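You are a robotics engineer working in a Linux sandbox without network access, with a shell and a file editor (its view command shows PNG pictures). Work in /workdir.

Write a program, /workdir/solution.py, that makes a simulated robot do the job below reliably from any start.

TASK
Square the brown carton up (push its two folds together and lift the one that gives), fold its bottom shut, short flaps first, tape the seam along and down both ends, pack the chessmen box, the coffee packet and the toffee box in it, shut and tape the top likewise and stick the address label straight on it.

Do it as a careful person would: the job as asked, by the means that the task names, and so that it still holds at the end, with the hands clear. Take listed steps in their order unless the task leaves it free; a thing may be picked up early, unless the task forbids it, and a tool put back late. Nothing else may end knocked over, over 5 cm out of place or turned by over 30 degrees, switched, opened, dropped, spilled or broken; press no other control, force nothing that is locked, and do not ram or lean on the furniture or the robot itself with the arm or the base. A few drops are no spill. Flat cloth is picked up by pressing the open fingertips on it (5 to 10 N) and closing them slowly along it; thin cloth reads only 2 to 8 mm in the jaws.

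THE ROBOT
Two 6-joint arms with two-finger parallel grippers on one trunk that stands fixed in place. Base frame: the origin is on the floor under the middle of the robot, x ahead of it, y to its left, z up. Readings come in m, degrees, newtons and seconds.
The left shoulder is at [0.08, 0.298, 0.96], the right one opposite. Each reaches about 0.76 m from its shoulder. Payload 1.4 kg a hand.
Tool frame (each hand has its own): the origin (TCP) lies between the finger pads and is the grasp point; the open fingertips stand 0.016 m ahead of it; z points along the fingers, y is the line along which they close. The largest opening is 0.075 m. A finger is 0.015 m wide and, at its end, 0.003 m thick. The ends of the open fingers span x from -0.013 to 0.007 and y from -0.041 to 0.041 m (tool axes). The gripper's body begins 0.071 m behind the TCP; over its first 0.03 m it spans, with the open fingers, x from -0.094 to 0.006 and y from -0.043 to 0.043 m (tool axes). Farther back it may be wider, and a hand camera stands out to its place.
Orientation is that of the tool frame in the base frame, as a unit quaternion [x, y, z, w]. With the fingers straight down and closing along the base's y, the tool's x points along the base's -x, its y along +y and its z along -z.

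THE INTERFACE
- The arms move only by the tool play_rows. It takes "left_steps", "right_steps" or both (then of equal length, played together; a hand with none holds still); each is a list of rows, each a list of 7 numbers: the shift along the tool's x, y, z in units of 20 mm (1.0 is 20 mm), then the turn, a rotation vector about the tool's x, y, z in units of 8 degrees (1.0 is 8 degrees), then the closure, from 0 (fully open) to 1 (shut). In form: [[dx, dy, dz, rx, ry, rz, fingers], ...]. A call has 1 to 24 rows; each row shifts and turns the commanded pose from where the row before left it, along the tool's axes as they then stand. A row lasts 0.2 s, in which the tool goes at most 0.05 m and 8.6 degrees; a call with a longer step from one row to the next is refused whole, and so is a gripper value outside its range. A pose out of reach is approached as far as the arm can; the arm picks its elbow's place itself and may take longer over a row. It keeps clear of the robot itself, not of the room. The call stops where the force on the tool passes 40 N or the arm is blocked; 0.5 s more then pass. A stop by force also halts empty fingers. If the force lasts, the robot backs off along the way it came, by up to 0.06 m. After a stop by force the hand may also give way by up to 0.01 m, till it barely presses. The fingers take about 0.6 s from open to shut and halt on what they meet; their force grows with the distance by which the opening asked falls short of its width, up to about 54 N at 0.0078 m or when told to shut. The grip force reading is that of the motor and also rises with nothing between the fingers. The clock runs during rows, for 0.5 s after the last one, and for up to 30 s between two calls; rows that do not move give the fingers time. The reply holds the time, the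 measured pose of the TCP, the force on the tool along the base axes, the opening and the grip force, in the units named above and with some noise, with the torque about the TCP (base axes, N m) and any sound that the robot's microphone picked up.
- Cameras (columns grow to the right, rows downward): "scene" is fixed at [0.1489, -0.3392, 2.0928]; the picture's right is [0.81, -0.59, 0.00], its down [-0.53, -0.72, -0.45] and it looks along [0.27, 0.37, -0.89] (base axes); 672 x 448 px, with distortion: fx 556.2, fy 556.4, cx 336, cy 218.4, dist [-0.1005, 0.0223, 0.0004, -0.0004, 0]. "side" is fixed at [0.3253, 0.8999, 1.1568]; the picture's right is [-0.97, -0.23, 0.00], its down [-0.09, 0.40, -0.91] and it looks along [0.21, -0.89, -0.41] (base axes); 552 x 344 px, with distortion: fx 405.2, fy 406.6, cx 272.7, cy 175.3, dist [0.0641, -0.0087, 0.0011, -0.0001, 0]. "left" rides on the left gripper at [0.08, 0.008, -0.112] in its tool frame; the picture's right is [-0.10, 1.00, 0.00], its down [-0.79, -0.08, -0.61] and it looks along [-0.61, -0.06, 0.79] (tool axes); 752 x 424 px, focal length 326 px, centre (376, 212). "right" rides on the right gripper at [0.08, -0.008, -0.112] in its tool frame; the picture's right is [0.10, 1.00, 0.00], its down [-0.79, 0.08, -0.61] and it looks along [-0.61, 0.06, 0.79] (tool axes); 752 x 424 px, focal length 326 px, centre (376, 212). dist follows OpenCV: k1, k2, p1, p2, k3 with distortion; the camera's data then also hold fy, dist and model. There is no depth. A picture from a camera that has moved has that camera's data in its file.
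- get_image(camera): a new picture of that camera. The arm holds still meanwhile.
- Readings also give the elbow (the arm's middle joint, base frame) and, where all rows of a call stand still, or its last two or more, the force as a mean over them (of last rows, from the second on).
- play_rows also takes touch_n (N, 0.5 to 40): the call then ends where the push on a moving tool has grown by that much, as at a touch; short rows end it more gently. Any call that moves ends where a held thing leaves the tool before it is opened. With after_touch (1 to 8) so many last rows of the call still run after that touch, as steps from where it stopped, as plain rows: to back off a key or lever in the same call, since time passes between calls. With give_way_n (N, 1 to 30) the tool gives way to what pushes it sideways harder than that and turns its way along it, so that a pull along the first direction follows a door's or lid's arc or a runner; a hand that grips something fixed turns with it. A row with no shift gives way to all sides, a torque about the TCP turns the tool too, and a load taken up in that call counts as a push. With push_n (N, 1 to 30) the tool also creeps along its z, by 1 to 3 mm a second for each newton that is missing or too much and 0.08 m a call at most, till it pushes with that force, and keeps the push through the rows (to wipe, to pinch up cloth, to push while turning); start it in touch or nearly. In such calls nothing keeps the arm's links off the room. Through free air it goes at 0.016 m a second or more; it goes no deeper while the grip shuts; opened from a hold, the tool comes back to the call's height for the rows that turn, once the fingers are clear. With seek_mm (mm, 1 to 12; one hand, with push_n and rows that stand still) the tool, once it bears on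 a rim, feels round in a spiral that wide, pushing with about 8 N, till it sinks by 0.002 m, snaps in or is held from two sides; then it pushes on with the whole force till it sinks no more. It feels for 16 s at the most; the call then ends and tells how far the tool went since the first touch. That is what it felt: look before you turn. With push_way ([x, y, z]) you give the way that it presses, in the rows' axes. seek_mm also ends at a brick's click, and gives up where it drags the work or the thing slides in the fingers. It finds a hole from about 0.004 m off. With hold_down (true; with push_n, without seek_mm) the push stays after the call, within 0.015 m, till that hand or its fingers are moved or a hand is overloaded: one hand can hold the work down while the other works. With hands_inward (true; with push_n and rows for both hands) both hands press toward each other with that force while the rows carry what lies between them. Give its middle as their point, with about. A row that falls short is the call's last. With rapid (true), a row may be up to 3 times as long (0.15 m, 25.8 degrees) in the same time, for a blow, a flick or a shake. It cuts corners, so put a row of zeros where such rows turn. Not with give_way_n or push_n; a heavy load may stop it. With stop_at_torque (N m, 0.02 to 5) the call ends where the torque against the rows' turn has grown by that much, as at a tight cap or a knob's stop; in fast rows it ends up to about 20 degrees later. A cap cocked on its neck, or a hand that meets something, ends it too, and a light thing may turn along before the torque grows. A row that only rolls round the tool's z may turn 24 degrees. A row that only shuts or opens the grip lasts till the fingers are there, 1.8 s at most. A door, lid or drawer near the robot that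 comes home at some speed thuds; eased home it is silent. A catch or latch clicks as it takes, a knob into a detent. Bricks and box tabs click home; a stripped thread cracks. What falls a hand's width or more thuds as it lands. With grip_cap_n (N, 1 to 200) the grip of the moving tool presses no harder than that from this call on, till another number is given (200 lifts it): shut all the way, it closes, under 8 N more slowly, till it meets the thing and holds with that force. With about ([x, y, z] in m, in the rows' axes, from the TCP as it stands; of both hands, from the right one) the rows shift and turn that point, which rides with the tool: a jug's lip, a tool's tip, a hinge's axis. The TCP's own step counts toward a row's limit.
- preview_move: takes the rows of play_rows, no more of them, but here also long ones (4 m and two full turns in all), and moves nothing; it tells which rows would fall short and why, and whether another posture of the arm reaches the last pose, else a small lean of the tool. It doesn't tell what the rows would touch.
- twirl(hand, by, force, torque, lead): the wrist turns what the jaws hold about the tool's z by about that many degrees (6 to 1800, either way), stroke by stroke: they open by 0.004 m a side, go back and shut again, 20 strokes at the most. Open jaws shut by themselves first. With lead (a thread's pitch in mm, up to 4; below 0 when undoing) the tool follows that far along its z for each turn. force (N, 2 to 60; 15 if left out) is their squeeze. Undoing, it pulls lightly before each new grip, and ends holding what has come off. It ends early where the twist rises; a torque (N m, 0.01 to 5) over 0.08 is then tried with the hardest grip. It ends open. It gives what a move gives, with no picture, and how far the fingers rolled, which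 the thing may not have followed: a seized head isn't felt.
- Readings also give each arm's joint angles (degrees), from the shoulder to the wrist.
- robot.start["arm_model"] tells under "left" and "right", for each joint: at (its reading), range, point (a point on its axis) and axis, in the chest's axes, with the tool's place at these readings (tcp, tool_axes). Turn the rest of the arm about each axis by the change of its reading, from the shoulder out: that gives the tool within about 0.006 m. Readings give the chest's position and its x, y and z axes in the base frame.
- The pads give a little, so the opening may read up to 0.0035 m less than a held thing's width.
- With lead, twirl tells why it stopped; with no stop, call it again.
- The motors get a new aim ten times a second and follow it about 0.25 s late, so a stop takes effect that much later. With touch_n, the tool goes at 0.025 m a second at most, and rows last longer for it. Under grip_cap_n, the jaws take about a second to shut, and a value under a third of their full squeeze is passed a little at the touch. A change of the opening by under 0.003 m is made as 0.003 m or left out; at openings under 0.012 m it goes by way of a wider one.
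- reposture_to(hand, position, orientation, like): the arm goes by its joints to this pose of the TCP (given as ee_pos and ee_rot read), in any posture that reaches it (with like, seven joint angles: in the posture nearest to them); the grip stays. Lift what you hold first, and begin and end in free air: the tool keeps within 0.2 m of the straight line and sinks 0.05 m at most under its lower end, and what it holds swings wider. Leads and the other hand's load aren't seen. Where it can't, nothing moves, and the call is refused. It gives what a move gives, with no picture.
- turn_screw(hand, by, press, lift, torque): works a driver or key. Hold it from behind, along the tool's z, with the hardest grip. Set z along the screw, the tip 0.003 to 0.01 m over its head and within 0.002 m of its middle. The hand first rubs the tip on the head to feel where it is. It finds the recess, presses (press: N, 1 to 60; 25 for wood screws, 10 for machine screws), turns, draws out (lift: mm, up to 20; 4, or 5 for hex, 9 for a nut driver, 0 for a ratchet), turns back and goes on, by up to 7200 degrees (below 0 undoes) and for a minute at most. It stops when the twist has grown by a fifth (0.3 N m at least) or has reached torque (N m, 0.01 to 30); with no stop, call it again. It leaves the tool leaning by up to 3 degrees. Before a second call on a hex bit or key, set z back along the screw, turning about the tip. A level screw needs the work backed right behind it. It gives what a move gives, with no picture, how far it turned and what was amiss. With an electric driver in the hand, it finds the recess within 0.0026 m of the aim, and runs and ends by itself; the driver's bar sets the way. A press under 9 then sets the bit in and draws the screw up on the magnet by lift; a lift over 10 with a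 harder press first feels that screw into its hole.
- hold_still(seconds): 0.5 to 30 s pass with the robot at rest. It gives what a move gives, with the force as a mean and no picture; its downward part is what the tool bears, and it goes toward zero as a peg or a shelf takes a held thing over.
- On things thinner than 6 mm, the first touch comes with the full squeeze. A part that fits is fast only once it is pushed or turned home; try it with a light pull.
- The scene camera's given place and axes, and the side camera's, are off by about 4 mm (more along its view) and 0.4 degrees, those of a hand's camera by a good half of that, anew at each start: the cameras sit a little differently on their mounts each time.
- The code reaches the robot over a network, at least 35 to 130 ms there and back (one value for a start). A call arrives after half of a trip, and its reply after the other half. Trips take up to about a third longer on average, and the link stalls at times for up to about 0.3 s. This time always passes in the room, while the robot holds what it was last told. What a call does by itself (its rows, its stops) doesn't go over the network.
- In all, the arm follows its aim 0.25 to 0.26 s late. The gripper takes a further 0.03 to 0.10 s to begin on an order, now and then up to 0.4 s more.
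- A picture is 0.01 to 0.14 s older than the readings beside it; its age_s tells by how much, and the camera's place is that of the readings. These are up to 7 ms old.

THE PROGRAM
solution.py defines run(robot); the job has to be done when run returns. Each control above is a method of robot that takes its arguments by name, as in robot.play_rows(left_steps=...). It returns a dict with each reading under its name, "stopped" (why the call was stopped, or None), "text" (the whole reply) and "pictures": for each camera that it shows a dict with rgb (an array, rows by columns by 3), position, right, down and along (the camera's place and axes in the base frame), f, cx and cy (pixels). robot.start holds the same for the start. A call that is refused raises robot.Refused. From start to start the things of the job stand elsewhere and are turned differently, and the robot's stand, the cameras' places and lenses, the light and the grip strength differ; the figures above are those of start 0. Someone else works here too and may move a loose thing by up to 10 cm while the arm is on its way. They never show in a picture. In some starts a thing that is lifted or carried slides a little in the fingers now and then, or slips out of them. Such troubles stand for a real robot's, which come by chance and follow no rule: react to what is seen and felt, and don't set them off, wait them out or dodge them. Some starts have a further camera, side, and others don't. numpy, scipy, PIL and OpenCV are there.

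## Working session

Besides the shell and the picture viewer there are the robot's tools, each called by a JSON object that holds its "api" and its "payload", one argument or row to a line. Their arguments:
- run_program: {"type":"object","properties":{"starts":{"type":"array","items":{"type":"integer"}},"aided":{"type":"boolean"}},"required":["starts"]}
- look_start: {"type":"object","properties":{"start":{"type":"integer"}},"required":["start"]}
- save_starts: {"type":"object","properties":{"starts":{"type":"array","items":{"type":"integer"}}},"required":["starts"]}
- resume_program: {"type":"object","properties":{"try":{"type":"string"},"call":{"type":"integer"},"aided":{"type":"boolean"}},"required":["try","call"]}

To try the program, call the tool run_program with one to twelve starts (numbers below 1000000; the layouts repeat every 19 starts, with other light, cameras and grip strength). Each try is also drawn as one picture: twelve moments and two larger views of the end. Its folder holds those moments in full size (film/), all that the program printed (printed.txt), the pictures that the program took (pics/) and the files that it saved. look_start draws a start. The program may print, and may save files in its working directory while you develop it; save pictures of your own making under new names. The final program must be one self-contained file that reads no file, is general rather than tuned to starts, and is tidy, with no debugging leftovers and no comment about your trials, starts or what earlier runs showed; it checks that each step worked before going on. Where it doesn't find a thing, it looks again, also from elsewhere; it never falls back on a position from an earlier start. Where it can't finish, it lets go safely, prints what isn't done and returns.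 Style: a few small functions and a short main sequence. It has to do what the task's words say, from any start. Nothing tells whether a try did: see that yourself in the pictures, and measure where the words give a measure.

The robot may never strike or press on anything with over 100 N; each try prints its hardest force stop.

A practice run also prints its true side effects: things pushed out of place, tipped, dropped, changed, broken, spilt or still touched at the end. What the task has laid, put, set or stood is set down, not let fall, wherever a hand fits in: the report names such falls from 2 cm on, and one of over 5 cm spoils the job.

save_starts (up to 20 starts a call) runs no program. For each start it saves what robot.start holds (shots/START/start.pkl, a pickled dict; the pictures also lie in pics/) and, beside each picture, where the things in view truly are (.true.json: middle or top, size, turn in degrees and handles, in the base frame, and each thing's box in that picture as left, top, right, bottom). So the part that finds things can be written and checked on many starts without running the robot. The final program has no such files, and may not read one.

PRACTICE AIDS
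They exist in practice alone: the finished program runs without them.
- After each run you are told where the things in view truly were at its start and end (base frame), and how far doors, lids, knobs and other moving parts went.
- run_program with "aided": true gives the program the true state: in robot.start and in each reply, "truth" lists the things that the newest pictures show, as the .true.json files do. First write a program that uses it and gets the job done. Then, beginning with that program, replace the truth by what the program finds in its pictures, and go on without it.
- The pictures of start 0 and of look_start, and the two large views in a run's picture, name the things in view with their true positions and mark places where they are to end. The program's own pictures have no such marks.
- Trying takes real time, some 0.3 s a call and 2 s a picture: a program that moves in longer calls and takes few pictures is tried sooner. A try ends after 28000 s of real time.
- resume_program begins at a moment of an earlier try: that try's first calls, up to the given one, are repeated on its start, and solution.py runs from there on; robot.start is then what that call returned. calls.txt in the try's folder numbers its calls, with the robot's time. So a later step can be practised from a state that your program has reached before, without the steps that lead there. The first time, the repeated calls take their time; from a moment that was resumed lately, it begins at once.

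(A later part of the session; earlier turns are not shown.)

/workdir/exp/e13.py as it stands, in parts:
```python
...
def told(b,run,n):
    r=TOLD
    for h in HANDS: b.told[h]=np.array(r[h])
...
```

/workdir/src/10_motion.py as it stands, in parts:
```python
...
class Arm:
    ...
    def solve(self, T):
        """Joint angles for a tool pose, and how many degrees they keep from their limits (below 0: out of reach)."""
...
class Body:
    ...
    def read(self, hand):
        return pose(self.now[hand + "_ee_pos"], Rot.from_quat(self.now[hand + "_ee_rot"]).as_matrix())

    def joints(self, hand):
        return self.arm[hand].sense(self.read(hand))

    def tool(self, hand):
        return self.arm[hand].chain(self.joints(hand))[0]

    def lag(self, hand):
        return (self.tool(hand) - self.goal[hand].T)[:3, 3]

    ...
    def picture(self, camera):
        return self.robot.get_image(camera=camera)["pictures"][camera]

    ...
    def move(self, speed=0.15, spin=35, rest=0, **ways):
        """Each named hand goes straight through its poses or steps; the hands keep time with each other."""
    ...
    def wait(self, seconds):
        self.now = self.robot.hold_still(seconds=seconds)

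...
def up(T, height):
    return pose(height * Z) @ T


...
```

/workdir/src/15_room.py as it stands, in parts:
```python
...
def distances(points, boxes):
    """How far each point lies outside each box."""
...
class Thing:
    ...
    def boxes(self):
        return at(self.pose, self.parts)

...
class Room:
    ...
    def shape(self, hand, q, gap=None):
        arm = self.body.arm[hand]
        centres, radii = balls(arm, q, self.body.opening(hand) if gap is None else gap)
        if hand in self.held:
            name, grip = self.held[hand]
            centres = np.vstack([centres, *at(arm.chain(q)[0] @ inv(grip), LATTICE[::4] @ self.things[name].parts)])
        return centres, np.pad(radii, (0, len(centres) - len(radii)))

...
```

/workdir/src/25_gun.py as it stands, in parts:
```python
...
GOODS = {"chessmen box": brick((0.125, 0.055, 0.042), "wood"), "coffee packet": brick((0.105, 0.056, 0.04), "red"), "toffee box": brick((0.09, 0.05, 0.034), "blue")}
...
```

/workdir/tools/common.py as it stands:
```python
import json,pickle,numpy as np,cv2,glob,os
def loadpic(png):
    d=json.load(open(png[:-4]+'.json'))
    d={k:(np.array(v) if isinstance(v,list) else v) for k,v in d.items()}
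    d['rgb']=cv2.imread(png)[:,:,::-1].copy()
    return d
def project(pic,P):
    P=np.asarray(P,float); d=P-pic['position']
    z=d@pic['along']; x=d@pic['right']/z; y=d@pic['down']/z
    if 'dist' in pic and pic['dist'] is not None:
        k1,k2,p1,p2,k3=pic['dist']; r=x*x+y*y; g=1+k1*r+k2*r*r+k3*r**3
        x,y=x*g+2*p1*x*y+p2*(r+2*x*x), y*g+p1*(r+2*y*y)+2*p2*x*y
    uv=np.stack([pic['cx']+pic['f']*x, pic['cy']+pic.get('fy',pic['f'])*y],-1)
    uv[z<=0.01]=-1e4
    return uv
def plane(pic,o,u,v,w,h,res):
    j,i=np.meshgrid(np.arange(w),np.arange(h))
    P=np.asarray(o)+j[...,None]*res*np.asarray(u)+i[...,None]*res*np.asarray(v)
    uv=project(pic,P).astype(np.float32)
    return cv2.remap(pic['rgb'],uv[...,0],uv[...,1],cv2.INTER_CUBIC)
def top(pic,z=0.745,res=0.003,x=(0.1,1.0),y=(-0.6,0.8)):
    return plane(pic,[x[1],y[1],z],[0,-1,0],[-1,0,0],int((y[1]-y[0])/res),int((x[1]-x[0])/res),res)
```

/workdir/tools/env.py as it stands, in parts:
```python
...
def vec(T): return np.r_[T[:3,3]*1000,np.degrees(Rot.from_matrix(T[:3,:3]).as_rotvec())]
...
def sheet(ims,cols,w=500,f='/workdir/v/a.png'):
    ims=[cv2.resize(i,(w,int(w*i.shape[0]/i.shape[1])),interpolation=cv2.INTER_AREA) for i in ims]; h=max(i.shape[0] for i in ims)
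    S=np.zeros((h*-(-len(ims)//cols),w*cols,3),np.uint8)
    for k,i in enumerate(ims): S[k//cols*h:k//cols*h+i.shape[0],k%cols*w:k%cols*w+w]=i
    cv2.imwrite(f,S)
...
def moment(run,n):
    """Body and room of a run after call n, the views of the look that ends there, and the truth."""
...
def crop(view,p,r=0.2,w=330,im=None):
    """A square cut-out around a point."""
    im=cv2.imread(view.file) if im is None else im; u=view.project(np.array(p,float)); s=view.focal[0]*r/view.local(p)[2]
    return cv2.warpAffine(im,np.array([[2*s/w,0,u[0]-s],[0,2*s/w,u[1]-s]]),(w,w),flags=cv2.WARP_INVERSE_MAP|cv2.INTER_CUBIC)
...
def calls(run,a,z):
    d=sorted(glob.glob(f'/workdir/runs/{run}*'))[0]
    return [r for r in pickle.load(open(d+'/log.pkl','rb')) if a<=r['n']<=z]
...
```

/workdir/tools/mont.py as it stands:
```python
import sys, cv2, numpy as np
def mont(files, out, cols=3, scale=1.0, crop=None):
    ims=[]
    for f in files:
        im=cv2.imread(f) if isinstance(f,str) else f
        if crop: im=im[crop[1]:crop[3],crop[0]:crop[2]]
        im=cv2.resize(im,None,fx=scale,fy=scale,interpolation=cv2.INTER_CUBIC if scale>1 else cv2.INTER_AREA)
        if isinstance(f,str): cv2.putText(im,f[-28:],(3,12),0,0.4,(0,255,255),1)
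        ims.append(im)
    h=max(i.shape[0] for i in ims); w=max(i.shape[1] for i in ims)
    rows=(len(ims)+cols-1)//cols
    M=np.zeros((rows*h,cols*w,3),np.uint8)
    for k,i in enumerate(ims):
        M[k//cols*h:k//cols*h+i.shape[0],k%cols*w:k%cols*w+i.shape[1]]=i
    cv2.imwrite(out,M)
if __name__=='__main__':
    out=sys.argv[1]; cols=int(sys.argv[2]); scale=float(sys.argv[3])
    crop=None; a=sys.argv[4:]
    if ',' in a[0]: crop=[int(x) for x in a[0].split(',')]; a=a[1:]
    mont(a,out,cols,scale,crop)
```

```bash
cd /workdir; cat > exp/t170.py <<'EOF'
exec(open('/workdir/tools/env.py').read())
np.set_printoptions(precision=3,suppress=True,linewidth=200)
ims=[]
for n0 in (412,432):
    b,room,V,T=moment('112_start170',n0)
    ims+=[cv2.imread(v.file) if v.camera=='right' else crop(v,(0.63,-0.07,0.78),0.2,424) for v in V if v.camera!='left']
    arm=b.arm['right']
    for n in GOODS:
        if n in room.things: print(n,vec(room.things[n].pose),T[n]['centre'],T[n]['yaw'])
    for r in calls('112_start170',n0+1,n0+3):
        if 'right_ee_pos' not in r: continue
        b.now=r; q=b.joints('right'); print(r['n'],r['stopped'] and r['stopped'][:50],q, vec(b.tool('right')),'z',b.tool('right')[:3,2],'x',b.tool('right')[:3,0],r['right_ft_force'],r['right_torque'],r['right_opening'])
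        c,rad=room.shape('right',q,r['right_opening'])
        for n,t in room.things.items():
            d=distances(c,t.boxes()).min(1)-rad
            if d.min()<0.03: print('   ',n,d.argmin(),round(d.min(),4),c[d.argmin()])
sheet(ims,3,560)
EOF
python3 exp/t170.py
```

```text
coffee packet [654.727 -34.5   760.      0.      0.    -96.64 ] [0.654, -0.046, 0.76] 84.0
toffee box [ 584.423 -147.379  757.      -0.      -0.      51.795] [0.59, -0.15, 0.757] -128.0
413 None [ 16.643  81.181  27.946  36.395  46.699 -57.694] [658.627 -32.28  778.727 -91.128  93.479  33.863] z [ 0.202  0.776 -0.598] x [ 0.073 -0.621 -0.781] [-1.8, -4.4, 5.4] [0.02, 0.47, 0.27] 0.075
    table 30 0.0174 [ 0.624 -0.02   0.759]
    coffee packet 30 0.0029 [ 0.624 -0.02   0.759]
    toffee box 27 0.0224 [ 0.64  -0.186  0.784]
414 stopped in row 1 (right hand): the force on the to [ 16.923  80.923  29.325  35.993  46.562 -57.311] [653.834 -30.    773.781 -91.202  94.15   34.812] z [ 0.19   0.776 -0.602] x [ 0.061 -0.621 -0.781] [11.2, 2.8, -2.1] [-0.05, 0.13, 0.03] 0.072
    table 30 0.0133 [ 0.62  -0.018  0.755]
    coffee packet 36 0.0061 [ 0.692 -0.042  0.783]
    toffee box 27 0.0169 [ 0.635 -0.184  0.779]
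415 stopped in row 1 (right hand): the force on the to [ 16.926  81.078  30.034  36.649  47.441 -57.779] [650.211 -33.582 765.555 -91.849  95.604  34.586] z [ 0.183  0.762 -0.621] x [ 0.047 -0.638 -0.769] [8.7, 2.0, -0.7] [-0.01, 0.07, 0.05] 0.0674
    table 30 0.0057 [ 0.618 -0.022  0.747]
    coffee packet 33 -0.0002 [ 0.686 -0.028  0.776]
    toffee box 27 0.0154 [ 0.631 -0.187  0.775]
coffee packet [650.314 -63.14  760.      0.      0.    -92.229] [0.647, -0.047, 0.76] 86.0
toffee box [ 584.808 -147.064  757.      -0.      -0.      51.664] [0.59, -0.15, 0.757] -128.0
433 stopped in row 6 (right hand): the force on the to [ 13.7    80.378  29.143  43.011  40.59  -67.701] [646.404 -55.653 778.87  -95.353  88.292  38.38 ] z [ 0.115  0.809 -0.576] x [ 0.135 -0.587 -0.798] [-7.7, -2.5, -2.7] [-0.04, 0.08, 0.01] 0.075
    table 30 0.0179 [ 0.61  -0.047  0.76 ]
    coffee packet 29 0.0055 [ 0.686 -0.043  0.78 ]
    toffee box 55 0.0154 [ 0.599 -0.081  0.79 ]
434 None [ 13.654  78.854  31.525  41.573  40.627 -67.756] [646.972 -56.12  782.83  -95.312  87.825  37.86 ] z [ 0.122  0.81  -0.573] x [ 0.143 -0.586 -0.798] [-11.0, -2.2, 1.3] [0.05, -0.04, 0.03] 0.075
    table 30 0.0215 [ 0.611 -0.047  0.763]
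    coffee packet 29 0.0071 [ 0.687 -0.044  0.784]
    toffee box 55 0.0177 [ 0.599 -0.081  0.793]
435 None [ 13.716  79.312  30.666  41.823  40.623 -67.899] [647.893 -55.231 782.766 -95.447  87.522  37.709] z [ 0.122  0.811 -0.572] x [ 0.149 -0.585 -0.797] [-8.5, -2.3, -0.2] [0.04, -0.03, 0.01] 0.075
    table 30 0.0213 [ 0.612 -0.046  0.763]
    coffee packet 29 0.0079 [ 0.688 -0.043  0.784]
    toffee box 55 0.0182 [ 0.6   -0.08   0.793]
```

View /workdir/v/a.png

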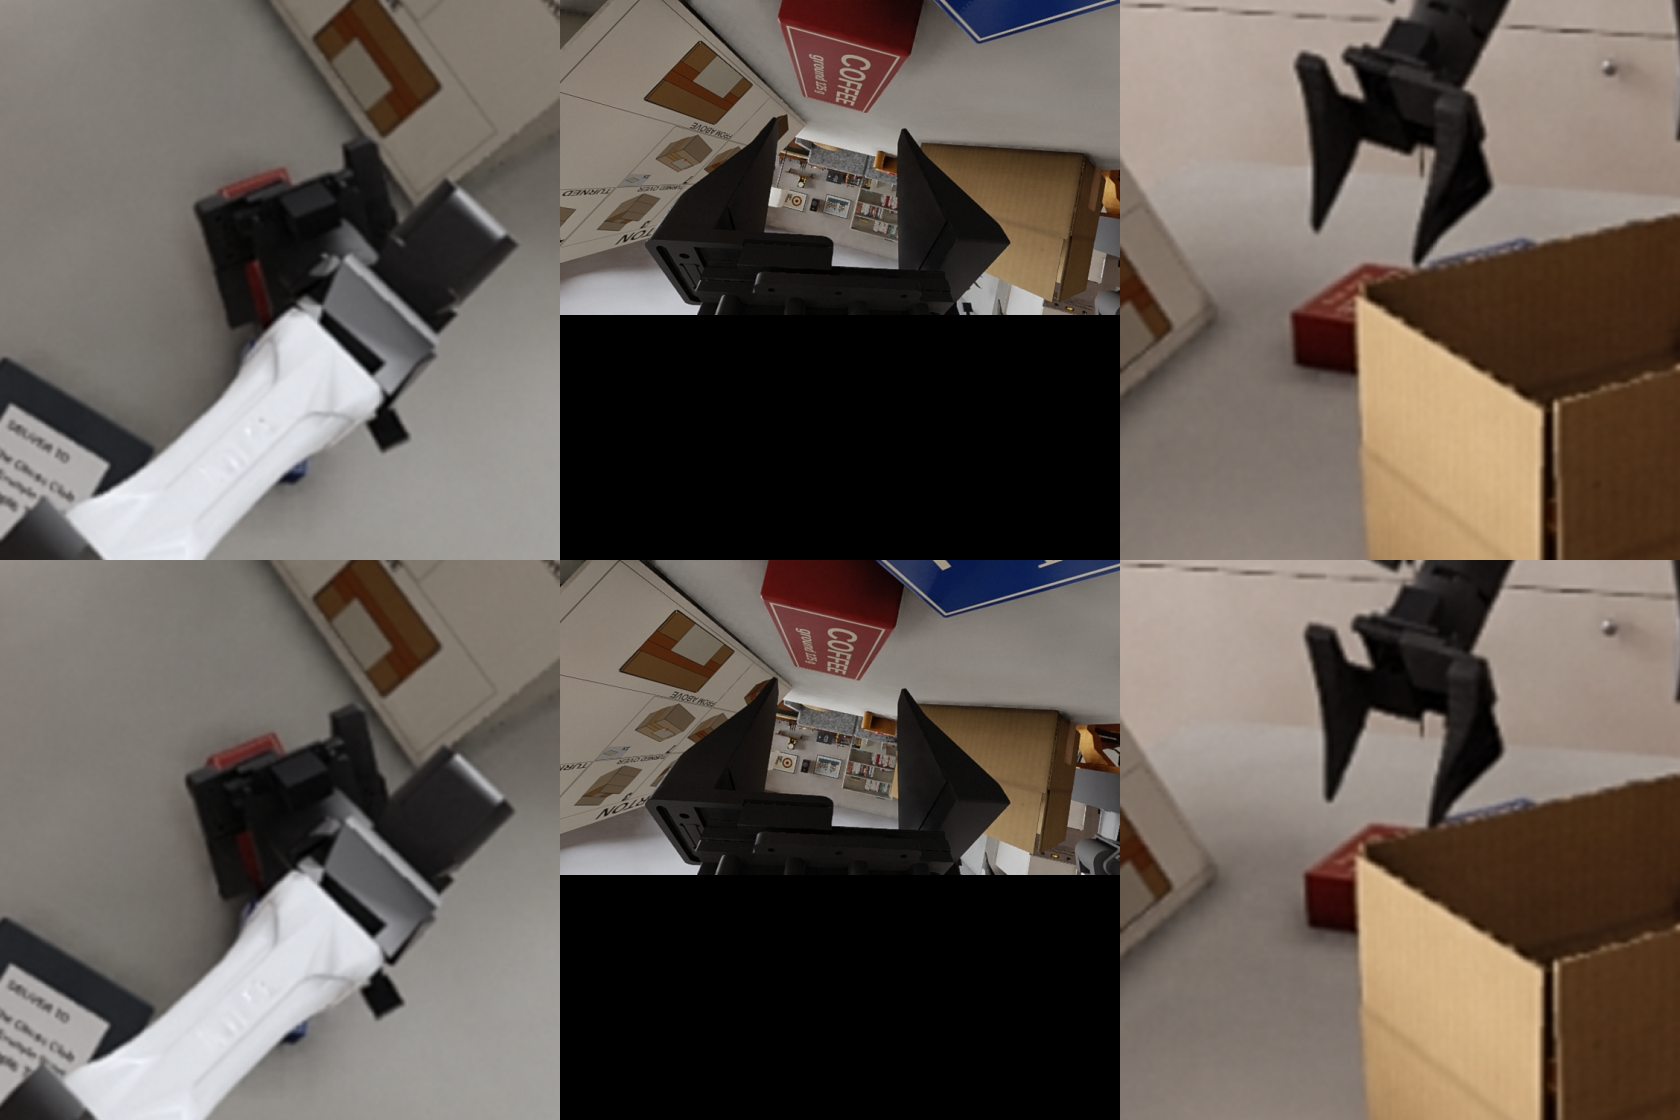

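```bash
cd /workdir; cat > exp/elb.py <<'EOF'
import glob,pickle,os,numpy as np
rows=[]
for d in sorted(glob.glob('/workdir/runs/09*')+glob.glob('/workdir/runs/1[01]*')):
    try: L=pickle.load(open(d+'/log.pkl','rb'))
    except Exception: continue
    for h in('left','right'):
        for r in L:
            if h+'_joint angles' in r and r['name']!='get_image':
                st=r.get('stopped') or ''
                rows.append((r[h+'_joint angles'][3],np.linalg.norm(r[h+'_ft_force']),(h in st and('force' in st or 'blocked' in st)),os.path.basename(d),r['n'],h))
e=np.array([r[0] for r in rows]); f=np.array([r[1] for r in rows]); s=np.array([r[2] for r in rows])
for a,c in zip((0,22,26,30,34,38,42,46,50,60),(22,26,30,34,38,42,46,50,60,200)):
    m=(e>=a)&(e<c)
    if m.any(): print(a,c,m.sum(),'F med/90/max',np.percentile(f[m],[50,90,100]).round(),'stops',s[m].sum())
from collections import Counter
print(Counter((int(r[3].split('start')[1])%19,r[5]) for r in rows if r[0]<36))
print([(r[3],r[4],r[5],r[0],round(r[1])) for r in rows if r[0]<42 and r[2]])
EOF
python3 exp/elb.py
```

```text
0 22 5 F med/90/max [2. 5. 7.] stops 0
22 26 10 F med/90/max [ 6.  9. 11.] stops 0
26 30 24 F med/90/max [ 8. 12. 39.] stops 3
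30 34 35 F med/90/max [ 7. 13. 22.] stops 1
34 38 47 F med/90/max [ 8. 13. 20.] stops 0
38 42 97 F med/90/max [ 7. 13. 21.] stops 0
42 46 134 F med/90/max [ 8. 13. 20.] stops 5
46 50 154 F med/90/max [ 7. 13. 30.] stops 0
50 60 573 F med/90/max [ 5. 13. 24.] stops 1
60 200 13367 F med/90/max [ 2. 10. 31.] stops 2
Counter({(11, 'right'): 35, (18, 'right'): 23, (11, 'left'): 14, (12, 'right'): 5, (8, 'right'): 4, (9, 'right'): 4, (10, 'left'): 3, (14, 'right'): 3, (5, 'right'): 2, (10, 'right'): 2, (18, 'left'): 2, (8, 'left'): 1, (14, 'left'): 1})
[('111_start170', 413, 'right', 27.6, 39), ('112_start170', 414, 'right', 28.9, 12), ('112_start170', 415, 'right', 30.4, 9), ('112_start170', 433, 'right', 28.7, 9)]
```

```bash
cd /workdir; cat >> exp/elb.py <<'EOF'
print()
out=[]
for d in sorted(glob.glob('/workdir/runs/09*')+glob.glob('/workdir/runs/1[01]*')):
    try: L=pickle.load(open(d+'/log.pkl','rb'))
    except Exception: continue
    for h in('left','right'):
        for r in L:
            if h+'_joint angles' in r and r['name']!='get_image' and r[h+'_joint angles'][1]>77 and r[h+'_joint angles'][3]<33:
                out.append((os.path.basename(d),r['n'],h,r[h+'_joint angles'],r[h+'_ft_force'],(r.get('stopped') or '')[:20]))
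for o in out: print(*o)
print([(r[3],r[4],r[5],r[0],round(r[1])) for r in rows if r[0]>=42 and r[2]])
EOF
python3 exp/elb.py | tail -n +14
```

```text
091_start141 377 right [-5.3, 82.9, 0.0, 25.4, 40.5, 46.8, -63.8] [-7.8, 0.2, 1.3] 
091_start141 378 right [-5.5, 84.0, 0.0, 22.7, 42.0, 46.0, -63.8] [5.0, -0.5, 1.0] 
091_start141 379 right [-5.4, 81.6, 0.0, 21.6, 44.9, 46.0, -63.6] [-6.7, 0.4, 0.3] 
091_start145 101 right [24.5, 77.6, 0.0, 27.2, 30.4, 115.5, 20.6] [-7.1, -4.5, 0.7] 
091_start145 105 right [24.6, 86.7, 0.0, 22.1, 28.4, 117.7, 22.7] [6.4, 3.0, -0.9] 
091_start145 106 right [24.5, 85.9, 0.0, 23.7, 27.2, 117.7, 22.9] [-0.8, 1.0, 0.4] 
091_start145 107 right [24.6, 86.6, 0.0, 15.4, 33.2, 118.1, 22.9] [-2.3, -0.3, 2.6] 
095_start144 324 right [11.0, 85.0, 0.0, 30.9, 3.4, 87.2, 59.3] [-0.4, -0.2, 1.8] 
095_start144 325 right [11.0, 84.9, 0.0, 32.4, 2.7, 87.3, 59.7] [0.1, 0.0, 7.1] 
095_start144 344 right [11.1, 84.2, 0.0, 32.4, 2.7, 87.2, 59.2] [0.7, 0.2, 1.2] 
098_start144 916 right [24.7, 77.1, 0.0, 29.9, 35.0, 80.4, -9.2] [-0.8, 4.8, 15.0] 
098_start144 959 right [17.9, 81.0, 0.0, 28.0, 35.0, 76.7, 74.8] [-8.9, -0.1, 7.4] 
099_start144 324 right [11.6, 85.9, 0.0, 27.3, 19.1, 90.1, 90.6] [2.7, 0.2, 0.5] 
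099_start144 325 right [11.6, 86.3, 0.0, 28.4, 18.5, 90.1, 91.0] [1.0, -0.2, 10.6] 
101_start144 340 right [19.5, 86.7, 0.0, 24.4, 30.3, 93.5, -100.0] [-8.5, -3.4, 0.3] 
101_start144 352 right [19.6, 85.8, 0.0, 27.1, 31.9, 92.7, -99.4] [-8.8, -2.1, 5.0] 
101_start144 353 right [19.7, 83.3, 0.0, 32.3, 29.3, 93.0, -99.1] [-0.7, -1.3, 5.0] 
103_start144 356 left [20.7, 84.3, 0.0, 23.7, 43.8, 48.3, -55.8] [-1.3, -0.4, 1.5] 
103_start144 357 left [20.8, 85.3, 0.0, 21.1, 43.6, 47.9, -56.0] [-0.2, -0.5, 2.4] 
103_start144 358 left [20.8, 85.3, 0.0, 21.1, 43.6, 47.9, -56.0] [-0.2, 0.2, 2.2] 
103_start144 359 left [20.7, 85.3, 0.0, 21.3, 44.2, 48.0, -56.3] [-0.6, 0.2, 0.9] 
108_start144 477 left [20.0, 83.7, 0.0, 24.8, 36.9, 53.9, -34.5] [-2.4, 0.6, 2.6] 
108_start144 478 left [20.0, 83.4, 0.0, 25.9, 36.6, 54.2, -34.7] [-10.5, 4.1, 1.6] 
108_start144 479 left [20.0, 82.1, 0.0, 22.5, 41.5, 53.9, -34.7] [7.4, -2.7, -2.6] 
108_start144 528 right [2.9, 78.7, 0.0, 28.9, 64.4, 51.2, -88.2] [-8.2, -0.7, 0.6] 
108_start144 529 right [2.9, 78.9, 0.0, 28.2, 64.5, 51.2, -88.0] [1.4, 0.4, 1.1] 
108_start144 530 right [3.0, 78.2, 0.0, 23.9, 69.1, 51.0, -88.1] [-4.0, 0.0, -2.1] 
111_start170 413 right [15.6, 79.9, 0.0, 27.6, 32.8, 45.3, -57.6] [-38.1, -8.7, -1.6] stopped in row 5 (ri
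111_start170 414 right [15.6, 79.9, 0.0, 28.5, 32.9, 45.3, -57.6] [7.9, 1.5, -1.3] 
111_start170 415 right [15.6, 79.9, 0.0, 28.5, 32.9, 45.3, -57.6] [8.2, 1.5, -1.9] 
111_start170 416 right [15.6, 79.9, 0.0, 28.5, 32.9, 45.3, -57.6] [6.9, 2.1, -1.2] 
111_start170 417 right [15.6, 79.9, 0.0, 28.5, 32.9, 45.3, -57.6] [6.6, 1.5, -1.6] 
112_start170 413 right [16.8, 80.5, 0.0, 27.5, 32.0, 47.3, -55.0] [-1.8, -4.4, 5.4] 
112_start170 414 right [17.0, 80.3, 0.0, 28.9, 31.6, 47.1, -54.7] [11.2, 2.8, -2.1] stopped in row 1 (ri
112_start170 415 right [17.1, 80.1, 0.0, 30.4, 31.7, 48.1, -55.1] [8.7, 2.0, -0.7] stopped in row 1 (ri
112_start170 416 right [17.1, 80.1, 0.0, 30.7, 31.7, 48.0, -55.1] [11.4, 3.6, -2.4] 
112_start170 417 right [17.1, 80.1, 0.0, 30.7, 31.6, 48.0, -55.1] [11.1, 3.3, -2.7] 
112_start170 418 right [17.1, 80.1, 0.0, 30.7, 31.6, 48.0, -55.1] [10.3, 3.2, -2.4] 
112_start170 419 right [17.0, 80.1, 0.0, 29.7, 31.6, 48.0, -55.1] [-9.0, -1.5, 0.7] 
112_start170 433 right [13.8, 79.8, 0.0, 28.7, 38.7, 41.2, -65.1] [-7.7, -2.5, -2.7] stopped in row 6 (ri
112_start170 434 right [13.8, 78.6, 0.0, 30.3, 37.7, 41.2, -65.2] [-11.0, -2.2, 1.3] 
112_start170 435 right [13.8, 78.8, 0.0, 30.0, 37.6, 41.2, -65.2] [-8.5, -2.3, -0.2] 
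112_start170 436 right [13.8, 78.8, 0.0, 30.0, 37.6, 41.2, -65.2] [-7.3, -0.7, 1.1] 
112_start170 437 right [13.8, 78.8, 0.0, 30.0, 37.6, 41.2, -65.2] [-8.3, -1.6, 0.0] 
[('091_start137', 102, 'right', 120.1, 15), ('091_start137', 122, 'right', 43.8, 12), ('091_start137', 138, 'right', 43.9, 10), ('091_start137', 154, 'right', 43.3, 12), ('091_start137', 170, 'right', 44.4, 8), ('091_start137', 186, 'right', 43.8, 10), ('092_start144', 340, 'right', 54.2, 8), ('104_start144', 417, 'right', 61.3, 7)]
```

```bash
cd /workdir; cat tools/res.py; cat src/90_debug.py | head -70
```

```text
"""res.py TRY:K[:LAST] ... [extra.py]: solution that resumes at step K of whichever of these tries it is started in. K may be cCALL,STEP."""
import sys,pickle,glob,subprocess
out=[]; extra=[a for a in sys.argv[1:] if a.endswith('.py')]
for a in sys.argv[1:]:
    if a in extra: continue
    t,k,*last=a.split(':'); d=glob.glob(f'/workdir/runs/{t}')[0]
    if k[0]=='c':
        n,k=(k[1:].split(',')+['0'])[:2]; st=pickle.loads(pickle.load(open(d+'/states.pkl','rb'))[int(n)]); st['k']=int(k)
    else: st=pickle.load(open(f'{d}/state{k}.pkl','rb'))
    r=[r for r in pickle.load(open(d+'/log.pkl','rb')) if r['n']<=st['n'] and 'left_ee_pos' in r][-1]
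    out.append((r['time'],pickle.dumps(st),int(last[0]) if last else 99)); print(t,'call',st['n'],r['time'])
open('/tmp/state.py','w').write(f'\nSTATES={out!r}\n')
subprocess.run(['/workdir/tools/mk.sh','/tmp/state.py',*extra])


import pickle
import sys
import time
import traceback

np.set_printoptions(precision=4, suppress=True, linewidth=200)


Body.force = lambda self, hand: np.array(self.now[hand + "_ft_force"])


def heading(T):
    return np.degrees(np.arctan2(T[1, 0], T[0, 0]))


def true_carton(T, last=None):
    """pose (z toward the true bottom), angle, folds of (true top, true bottom)."""
    sides = ("front", "right", "back", "left")
    angle = next((T[f"brown carton {s} wall"]["now"] for s in ("left", "right") if f"brown carton {s} wall" in T), 90)
    folds = [[T.get(f"brown carton {s} {e} flap", {}).get("now", last[2][k][i] if last else 0) for i, s in enumerate(sides)] for k, e in enumerate(("top", "bottom"))]
    M = Carton(np.eye(4), angle, *folds).boxes().mean(1)
    names = [n for s in sides for n in ("brown carton" if s == "front" else f"brown carton {s} wall", f"brown carton {s} top flap", f"brown carton {s} bottom flap")]
    A, B = np.array([(m, T[n]["centre"]) for m, n in zip(M, names) if n in T]).transpose(1, 0, 2)
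    R = Rot.align_vectors(B - B.mean(0), A - A.mean(0))[0].as_matrix()
    return pose(B.mean(0) - R @ A.mean(0), R), angle, folds


def truly(b, name, like=None):
    T = {t["name"]: t for t in getattr(b.robot, "truth", None) or []}
    if name == "carton" and sum("carton" in n for n in T) > 3:
        b.last = P, a, f = true_carton(T, getattr(b, "last", None))
        return Carton(P, a, *f).renamed(like.pose[:3, :3] if like else turn(Z, 50))
    t = T.get(dict(gun="red tape gun", label="address label").get(name, name))
    if t:
        thing = MODELS[name].moved(pose(t["centre"], turn(Z, t["yaw"] + 90 * (name == "label"))) @ pose((-0.093, -0.017, 0) if name == "gun" else (0, 0, 0)))
        thing.tilt = t.get("tilt")
        return thing


def report(room, name, thing, met, tries):
    b = room.body
    t = truly(b, name, thing)
    e = ""
    if t:
        e = f"err={((thing.pose - t.pose)[:3, 3] * 1000).round().astype(int)} {(heading(thing.pose) - heading(t.pose) + 90) % 180 - 90:.1f}" + (f" a{thing.angle - t.angle:.0f}" if name == "carton" else f" tilt {t.tilt}" * bool(t.tilt))
    if met < 0.45 or name == "carton" or tries == 0 or (t and (np.linalg.norm((thing.pose - t.pose)[:3, 3]) > 0.008 or abs((heading(thing.pose) - heading(t.pose) + 90) % 180 - 90) > 4)):
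      print(f"  see #{getattr(b.robot, 'n', 0)} {name[:6]} met={met:.2f}/{tries}", thing if name == "carton" else f"{thing.pose[:3, 3].round(3)} yaw={heading(thing.pose):.0f}", e)


def check(b, room, tag):
    if hasattr(b, "dry"):
        return b.dry(tag)
    for c in globals().get("CAMS", ()):
        b.picture(c)
    lag = lambda h: np.round((at(b.tool(h), TIP * Z) - at(b.goal[h].T, TIP * Z)) * 1000).astype(int)
    print(f" {tag} #{b.robot.n}", tag not in ("gripped", "put") and truly(b, "carton", room.things.get("carton")) or "", *[f"| {h[0]} {lag(h)} {apart(b.tool(h), b.goal[h].T)[1]:.0f}d F={b.force(h).round().astype(int)} o={b.opening(h) * 1000:.1f}" for h in HANDS if apart(b.goal[h].T, REST[h])[0] > 0.02 and (h in room.held or not room.held)], b.now.get("heard", "")[:30])


_check = check


def check(b, room, tag):
    _check(b, room, tag)
    if tag in ("down", "flap 1") and (room.packed or tag == "down") and not hasattr(b, "dry") and truly(b, "carton"):
        c = truly(b, "carton", room.things["carton"])
        print("    inside", *[f"{t['name'][:4]} {(at(inv(c.pose), t['centre']) * 1000).round().astype(int)} y{(t['yaw'] - heading(c.pose) + 90) % 180 - 90:.0f} t{t.get('tilt')}" for t in b.robot.truth if t["name"] in GOODS and np.linalg.norm(t["centre"] - c.pose[:3, 3]) < 0.1])
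```

```bash
cd /workdir; sed -n 70,140p src/90_debug.py; cat > exp/probe170.py <<'EOF'
def test(b, room):
    def show(tag):
        print(tag, b.now["right_joint angles"], b.now["right_ft_force"], b.now["right_torque"], (b.lag("right") * 1000).round(), "told", b.arm["right"].solve(b.arm["right"].seat @ b.told["right"])[0].round(1), "goal", b.arm["right"].solve(b.goal["right"].T))
    for c in ("scene", "side", "right", "left"):
        b.picture(c)
    show("at")
    b.wait(2)
    show("waited")
    T = b.goal["right"].T
    for h in (0.03, 0.02, 0.01, 0):
        try:
            b.move(right=up(T, h), speed=0.02, rest=2)
        except Trouble as e:
            print(e)
        show(h)
EOF
python3 tools/res.py 112_start170:c413,9 exp/probe170.py
```

```text
def troubled(b, room):
    print("   at", "/".join(f"{f.name}" for f in traceback.extract_tb(sys.exc_info()[2])[1:]), f"#{b.robot.n}", [round(b.opening(h) * 1000, 1) for h in HANDS], b.heard[-30:])
    b.troubles = getattr(b, "troubles", 0) + 1
    if b.troubles > globals().get("TROUBLES", 12):
        raise RuntimeError("enough")


def true_roller(b, c):
    C = truly(b, "carton", c)
    for t in b.robot.truth or []:
        if "gun" in t["name"] and C:
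            h = t["handles"][0]
            m, h = at(inv(up(C.pose, TOP)), [t["centre"], h["centre"] if isinstance(h, dict) else h])
            z = complex(*(m - h)[::2]) / complex(0.093, -0.017)
            p = complex(*m[::2]) + z / abs(z) * complex(0.231 - 0.093, 0.05)
            return f"true {p.real * 1000:.0f} {(h[1] + (m - h)[1] * 2.48) * 1000:.0f} {p.imag * 1000:.0f} s{np.degrees(np.angle(-z)):.0f} c{(at(inv(c.pose), C.pose[:3, 3]) * 1000).round().astype(int)}"
    return ""


def rolled(b, c, grip):
    if not hasattr(b, "dry"):
        P = at(inv(c.pose) @ b.tool("left") @ inv(grip), ROLLER) - TOP * Z
        print(f"  roller #{b.robot.n}", (P * 1000).round().astype(int), (b.force("left") @ c.pose[:3, :3]).round().astype(int), true_roller(b, c), f"o={b.opening('left') * 1000:.1f}", b.now.get("heard", "")[:40])
        for k in globals().get("CAMS", ()):
            b.picture(k)


class Logged:
    """Counts and records the calls."""

    def __init__(self, robot, first=0):
        self.robot, self.start, self.Refused, self.n, self.log, self.truth = robot, robot.start, robot.Refused, first, [], None
        self.states = {}

    def __getattr__(self, name):
        def call(**k):
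            self.states[self.n] = pickle.dumps(snapshot(*self.owner, None))
            r = getattr(self.robot, name)(**k)
            self.n += 1
            self.truth = (self.truth or []) * (name == "get_image") + (r.get("truth") or [])
            self.log.append(dict(n=self.n, name=name, args={a: v for a, v in k.items() if "steps" not in a}, **{a: v for a, v in r.items() if a not in ("pictures", "text")}))
            return r
        return call


def plain(v):
    if isinstance(v, (Thing, Carton, Step, Arm)):
        return ("object", type(v).__name__, plain(vars(v)))
    return {k: plain(x) for k, x in v.items()} if isinstance(v, dict) else type(v)(map(plain, v)) if isinstance(v, (list, tuple)) else v


def revive(v):
    if isinstance(v, tuple) and len(v) == 3 and isinstance(v[0], str) and v[0] == "object":
        o = object.__new__(globals()[v[1]])
        vars(o).update(revive(v[2]))
        return o
    return {k: revive(x) for k, x in v.items()} if isinstance(v, dict) else type(v)(map(revive, v)) if isinstance(v, (list, tuple)) else v


def snapshot(b, room, k):
    s = plain(dict(k=k, n=b.robot.n, body={a: v for a, v in vars(b).items() if a not in ("robot", "now")}, room={a: v for a, v in vars(room).items() if a != "body"}))
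    try:
        pickle.dumps(s)
        return s
    except Exception as e:
        print("no snapshot", e)


def mark(b, room, k, text):
    print(f"== {k} {text} #{getattr(b.robot, 'n', 0)} t={b.now['time']:.0f} cpu={time.process_time():.0f}")
112_start170 call 413 696.0
```

{"api": "resume_program", "payload": {
  "try": "112_start170",
  "call": 413,
  "aided": true
}}

```text
start 170: the program ran to its end; ended at 704 s after 9 calls; force stops 5, the hardest at 40 N; side effects: gift coffee is still touched; picture: runs/113_start170/film.png
truly, at the start (base frame, m): brown carton middle [0.437, 0.249, 0.742], turned -103.0 degrees; chessmen box middle [0.671, 0.142, 0.761], turned 169.0 degrees; brown carton inside top [0.393, 0.259, 0.818], turned -103.0 degrees; coffee packet middle [0.688, -0.078, 0.76], turned 83.0 degrees; toffee box middle [0.59, -0.15, 0.757], turned -128.0 degrees; address label middle [0.387, -0.135, 0.815], turned -58.0 degrees; brown carton front bottom flap middle [0.35, 0.269, 0.742], turned to 0.0 degrees (shut 90.0, open 0.0); brown carton left bottom flap middle [0.362, 0.302, 0.748], turned to 0.0 degrees (shut 90.0, open 0.0); brown carton back bottom flap middle [0.316, 0.123, 0.751], turned to 0.0 degrees (shut 90.0, open 0.0); brown carton left wall middle [0.445, 0.283, 0.748], turned to 2.0 degrees (shut 90.0, open 0.0); brown carton right bottom flap middle [0.312, 0.087, 0.744], turned to -0.0 degrees (shut 90.0, open 0.0); brown carton back wall middle [0.403, 0.103, 0.751], turned to 178.0 degrees (shut 90.0, open 0.0); brown carton right wall middle [0.395, 0.068, 0.744], turned to 2.0 degrees (shut 90.0, open 0.0); brown carton left top flap middle [0.527, 0.264, 0.748], turned to 0.0 degrees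 (shut 90.0, open 0.0); brown carton front top flap middle [0.523, 0.229, 0.742], turned to 0.0 degrees (shut 90.0, open 0.0); brown carton back top flap middle [0.489, 0.083, 0.751], turned to 0.0 degrees (shut 90.0, open 0.0)
truly, at the end (base frame, m): brown carton middle [0.446, 0.194, 0.792], turned -132.0 degrees; chessmen box middle [0.397, 0.203, 0.768], turned 49.0 degrees; brown carton inside top [0.389, 0.245, 0.748], turned -132.0 degrees; coffee packet middle [0.637, -0.044, 0.764], turned 84.0 degrees; toffee box middle [0.59, -0.15, 0.757], turned -128.0 degrees; address label middle [0.387, -0.135, 0.815], turned -58.0 degrees; brown carton back top flap middle [0.328, 0.291, 0.881], turned to 1.2 degrees (shut 90.0, open 0.0); brown carton left top flap middle [0.461, 0.325, 0.877], turned to 1.2 degrees (shut 90.0, open 0.0); label feeder middle [0.409, -0.121, 0.777], turned -58.0 degrees; brown carton back wall middle [0.327, 0.291, 0.792], turned to 92.6 degrees (shut 90.0, open 0.0); brown carton right top flap middle [0.312, 0.159, 0.877], turned to -0.0 degrees (shut 90.0, open 0.0); brown carton front top flap middle [0.445, 0.194, 0.881], turned to 1.4 degrees (shut 90.0, open 0.0); brown carton left wall middle [0.461, 0.326, 0.792], turned to 87.4 degrees (shut 90.0, open 0.0); leaflet middle [0.866, 0.148, 0.873], turned -88.0 degrees; brown carton back bottom flap middle [0.356, 0.266, 0.742], turned to 90.2 degrees (shut 90.0, open 0.0); brown carton right wall middle [0.312, 0.159, 0.792], turned to 87.4 degrees (shut 90.0, open 0.0)
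truly, parts that move: brown carton front bottom flap turns from 90 (shut) to 0 (open) degrees: 0 at the start, 0 to 90.2 on the way, 90.2 at the end; brown carton left bottom flap turns from 90 (shut) to 0 (open) degrees: 0 at the start, 0 to 89.9 on the way, 89.9 at the end; brown carton back bottom flap turns from 90 (shut) to 0 (open) degrees: 0 at the start, 0 to 90.2 on the way, 90.2 at the end; brown carton left wall turns from 90 (shut) to 0 (open) degrees: 2 at the start, 2 to 87.4 on the way, 87.4 at the end; brown carton right bottom flap turns from 90 (shut) to 0 (open) degrees: -0 at the start, -0 to 89.9 on the way, 89.9 at the end; brown carton back wall turns from 90 (shut) to 0 (open) degrees: 178 at the start, 92.6 to 178 on the way, 92.6 at the end; brown carton right wall turns from 90 (shut) to 0 (open) degrees: 2 at the start, 2 to 87.4 on the way, 87.4 at the end; brown carton left top flap turns from 90 (shut) to 0 (open) degrees: 0 at the start, 0 to 1.2 on the way, 1.2 at the end
```

```bash
cd /workdir; cut -c1-220 runs/113_start170/printed.txt | head -30; python3 - <<'EOF'
import cv2,glob,numpy as np
F=sorted(glob.glob('/workdir/runs/113_start170/pics/*.png'))
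print(F[-6:])
ims=[]
for f in F:
    if '/000_' in f: continue
    im=cv2.imread(f)
    if 'side' in f: im=cv2.resize(im[90:260,80:330],None,fx=3,fy=3,interpolation=cv2.INTER_CUBIC)
    if 'left' in f: continue
    if 'scene' in f: im=cv2.resize(im[100:320,250:520],None,fx=2.6,fy=2.6,interpolation=cv2.INTER_CUBIC)
    ims.append(im)
h=max(i.shape[0] for i in ims); cv2.imwrite('/workdir/v/a.png',np.hstack([np.pad(i,((0,h-i.shape[0]),(0,0),(0,0))) for i in ims[-3:]]))
EOF
```

```text
at [16.8, 80.5, 0.0, 27.5, 32.0, 47.3, -55.0] [-1.7, -5.0, 5.6] [0.01, 0.39, 0.27] [ 4.  2. 12.] told [ 17.2  81.3  27.5  33.1  49.5 -55.6] goal (array([ 17.0936,  82.0416,  27.6095,  37.7106,  48.9392, -58.2737]), np.fl
waited [17.0, 81.5, 0.0, 29.5, 33.1, 47.9, -54.8] [-33.6, -7.8, -3.5] [-0.06, 0.06, -0.01] [-10.  -1. -13.] told [ 17.2  81.3  27.5  33.1  49.5 -55.6] goal (array([ 17.0936,  82.0416,  27.6095,  37.7106,  48.9392, -58.27
   stop: stopped in row 8 (right hand): the force on the tool passed its limit 
stopped in row 8 (right hand): the force on the tool passed its limit at 40 N (the readings are from after the stop); the commanded pose is now the measured one
0.03 [16.9, 79.9, 0.0, 29.0, 36.8, 47.6, -54.7] [10.1, 2.1, -2.4] [-0.01, 0.1, -0.01] [0. 0. 0.] told [ 16.9  79.7  29.4  36.6  47.6 -54.8] goal (array([ 16.7793,  80.4843,  29.5566,  41.1623,  46.9968, -57.4323]), np.fl
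   stop: stopped in row 5 (right hand): the force on the tool passed its limit 
stopped in row 5 (right hand): the force on the tool passed its limit at 40 N (the readings are from after the stop); the commanded pose is now the measured one
0.02 [16.8, 80.3, 0.0, 29.9, 36.7, 47.7, -54.7] [10.2, 3.0, -4.1] [-0.05, 0.03, 0.0] [0. 0. 0.] told [ 16.8  80.1  30.2  36.5  47.7 -54.7] goal (array([ 16.6956,  80.9141,  30.302 ,  41.0979,  47.0791, -57.3931]), np.flo
   stop: stopped in row 8 (right hand): the force on the tool passed its limit 
stopped in row 8 (right hand): the force on the tool passed its limit at 40 N (the readings are from after the stop); the commanded pose is now the measured one
0.01 [17.2, 81.1, 0.0, 28.5, 34.3, 48.7, -55.5] [7.7, 1.3, -4.8] [0.02, 0.05, -0.01] [0. 0. 0.] told [ 17.3  80.8  29.   34.   48.9 -55.4] goal (array([ 17.1427,  81.5513,  29.1884,  38.5166,  48.3253, -58.0843]), np.flo
   stop: stopped in row 2 (right hand): the force on the tool passed its limit 
stopped in row 2 (right hand): the force on the tool passed its limit at 40 N (the readings are from after the stop); the commanded pose is now the measured one
0 [17.1, 81.1, 0.0, 29.2, 33.4, 47.8, -55.3] [4.5, 1.1, -4.3] [0.05, -0.03, 0.02] [0. 0. 0.] told [ 17.1  81.3  28.7  33.6  47.8 -55.4] goal (array([ 17.0037,  82.0563,  28.8999,  38.2041,  47.1749, -58.1099]), np.float6
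                                                                                                                                                                                                                            
['/workdir/runs/113_start170/pics/461_scene.png', '/workdir/runs/113_start170/pics/462_side.png', '/workdir/runs/113_start170/pics/463_right.png', '/workdir/runs/113_start170/pics/464_left.png']
```

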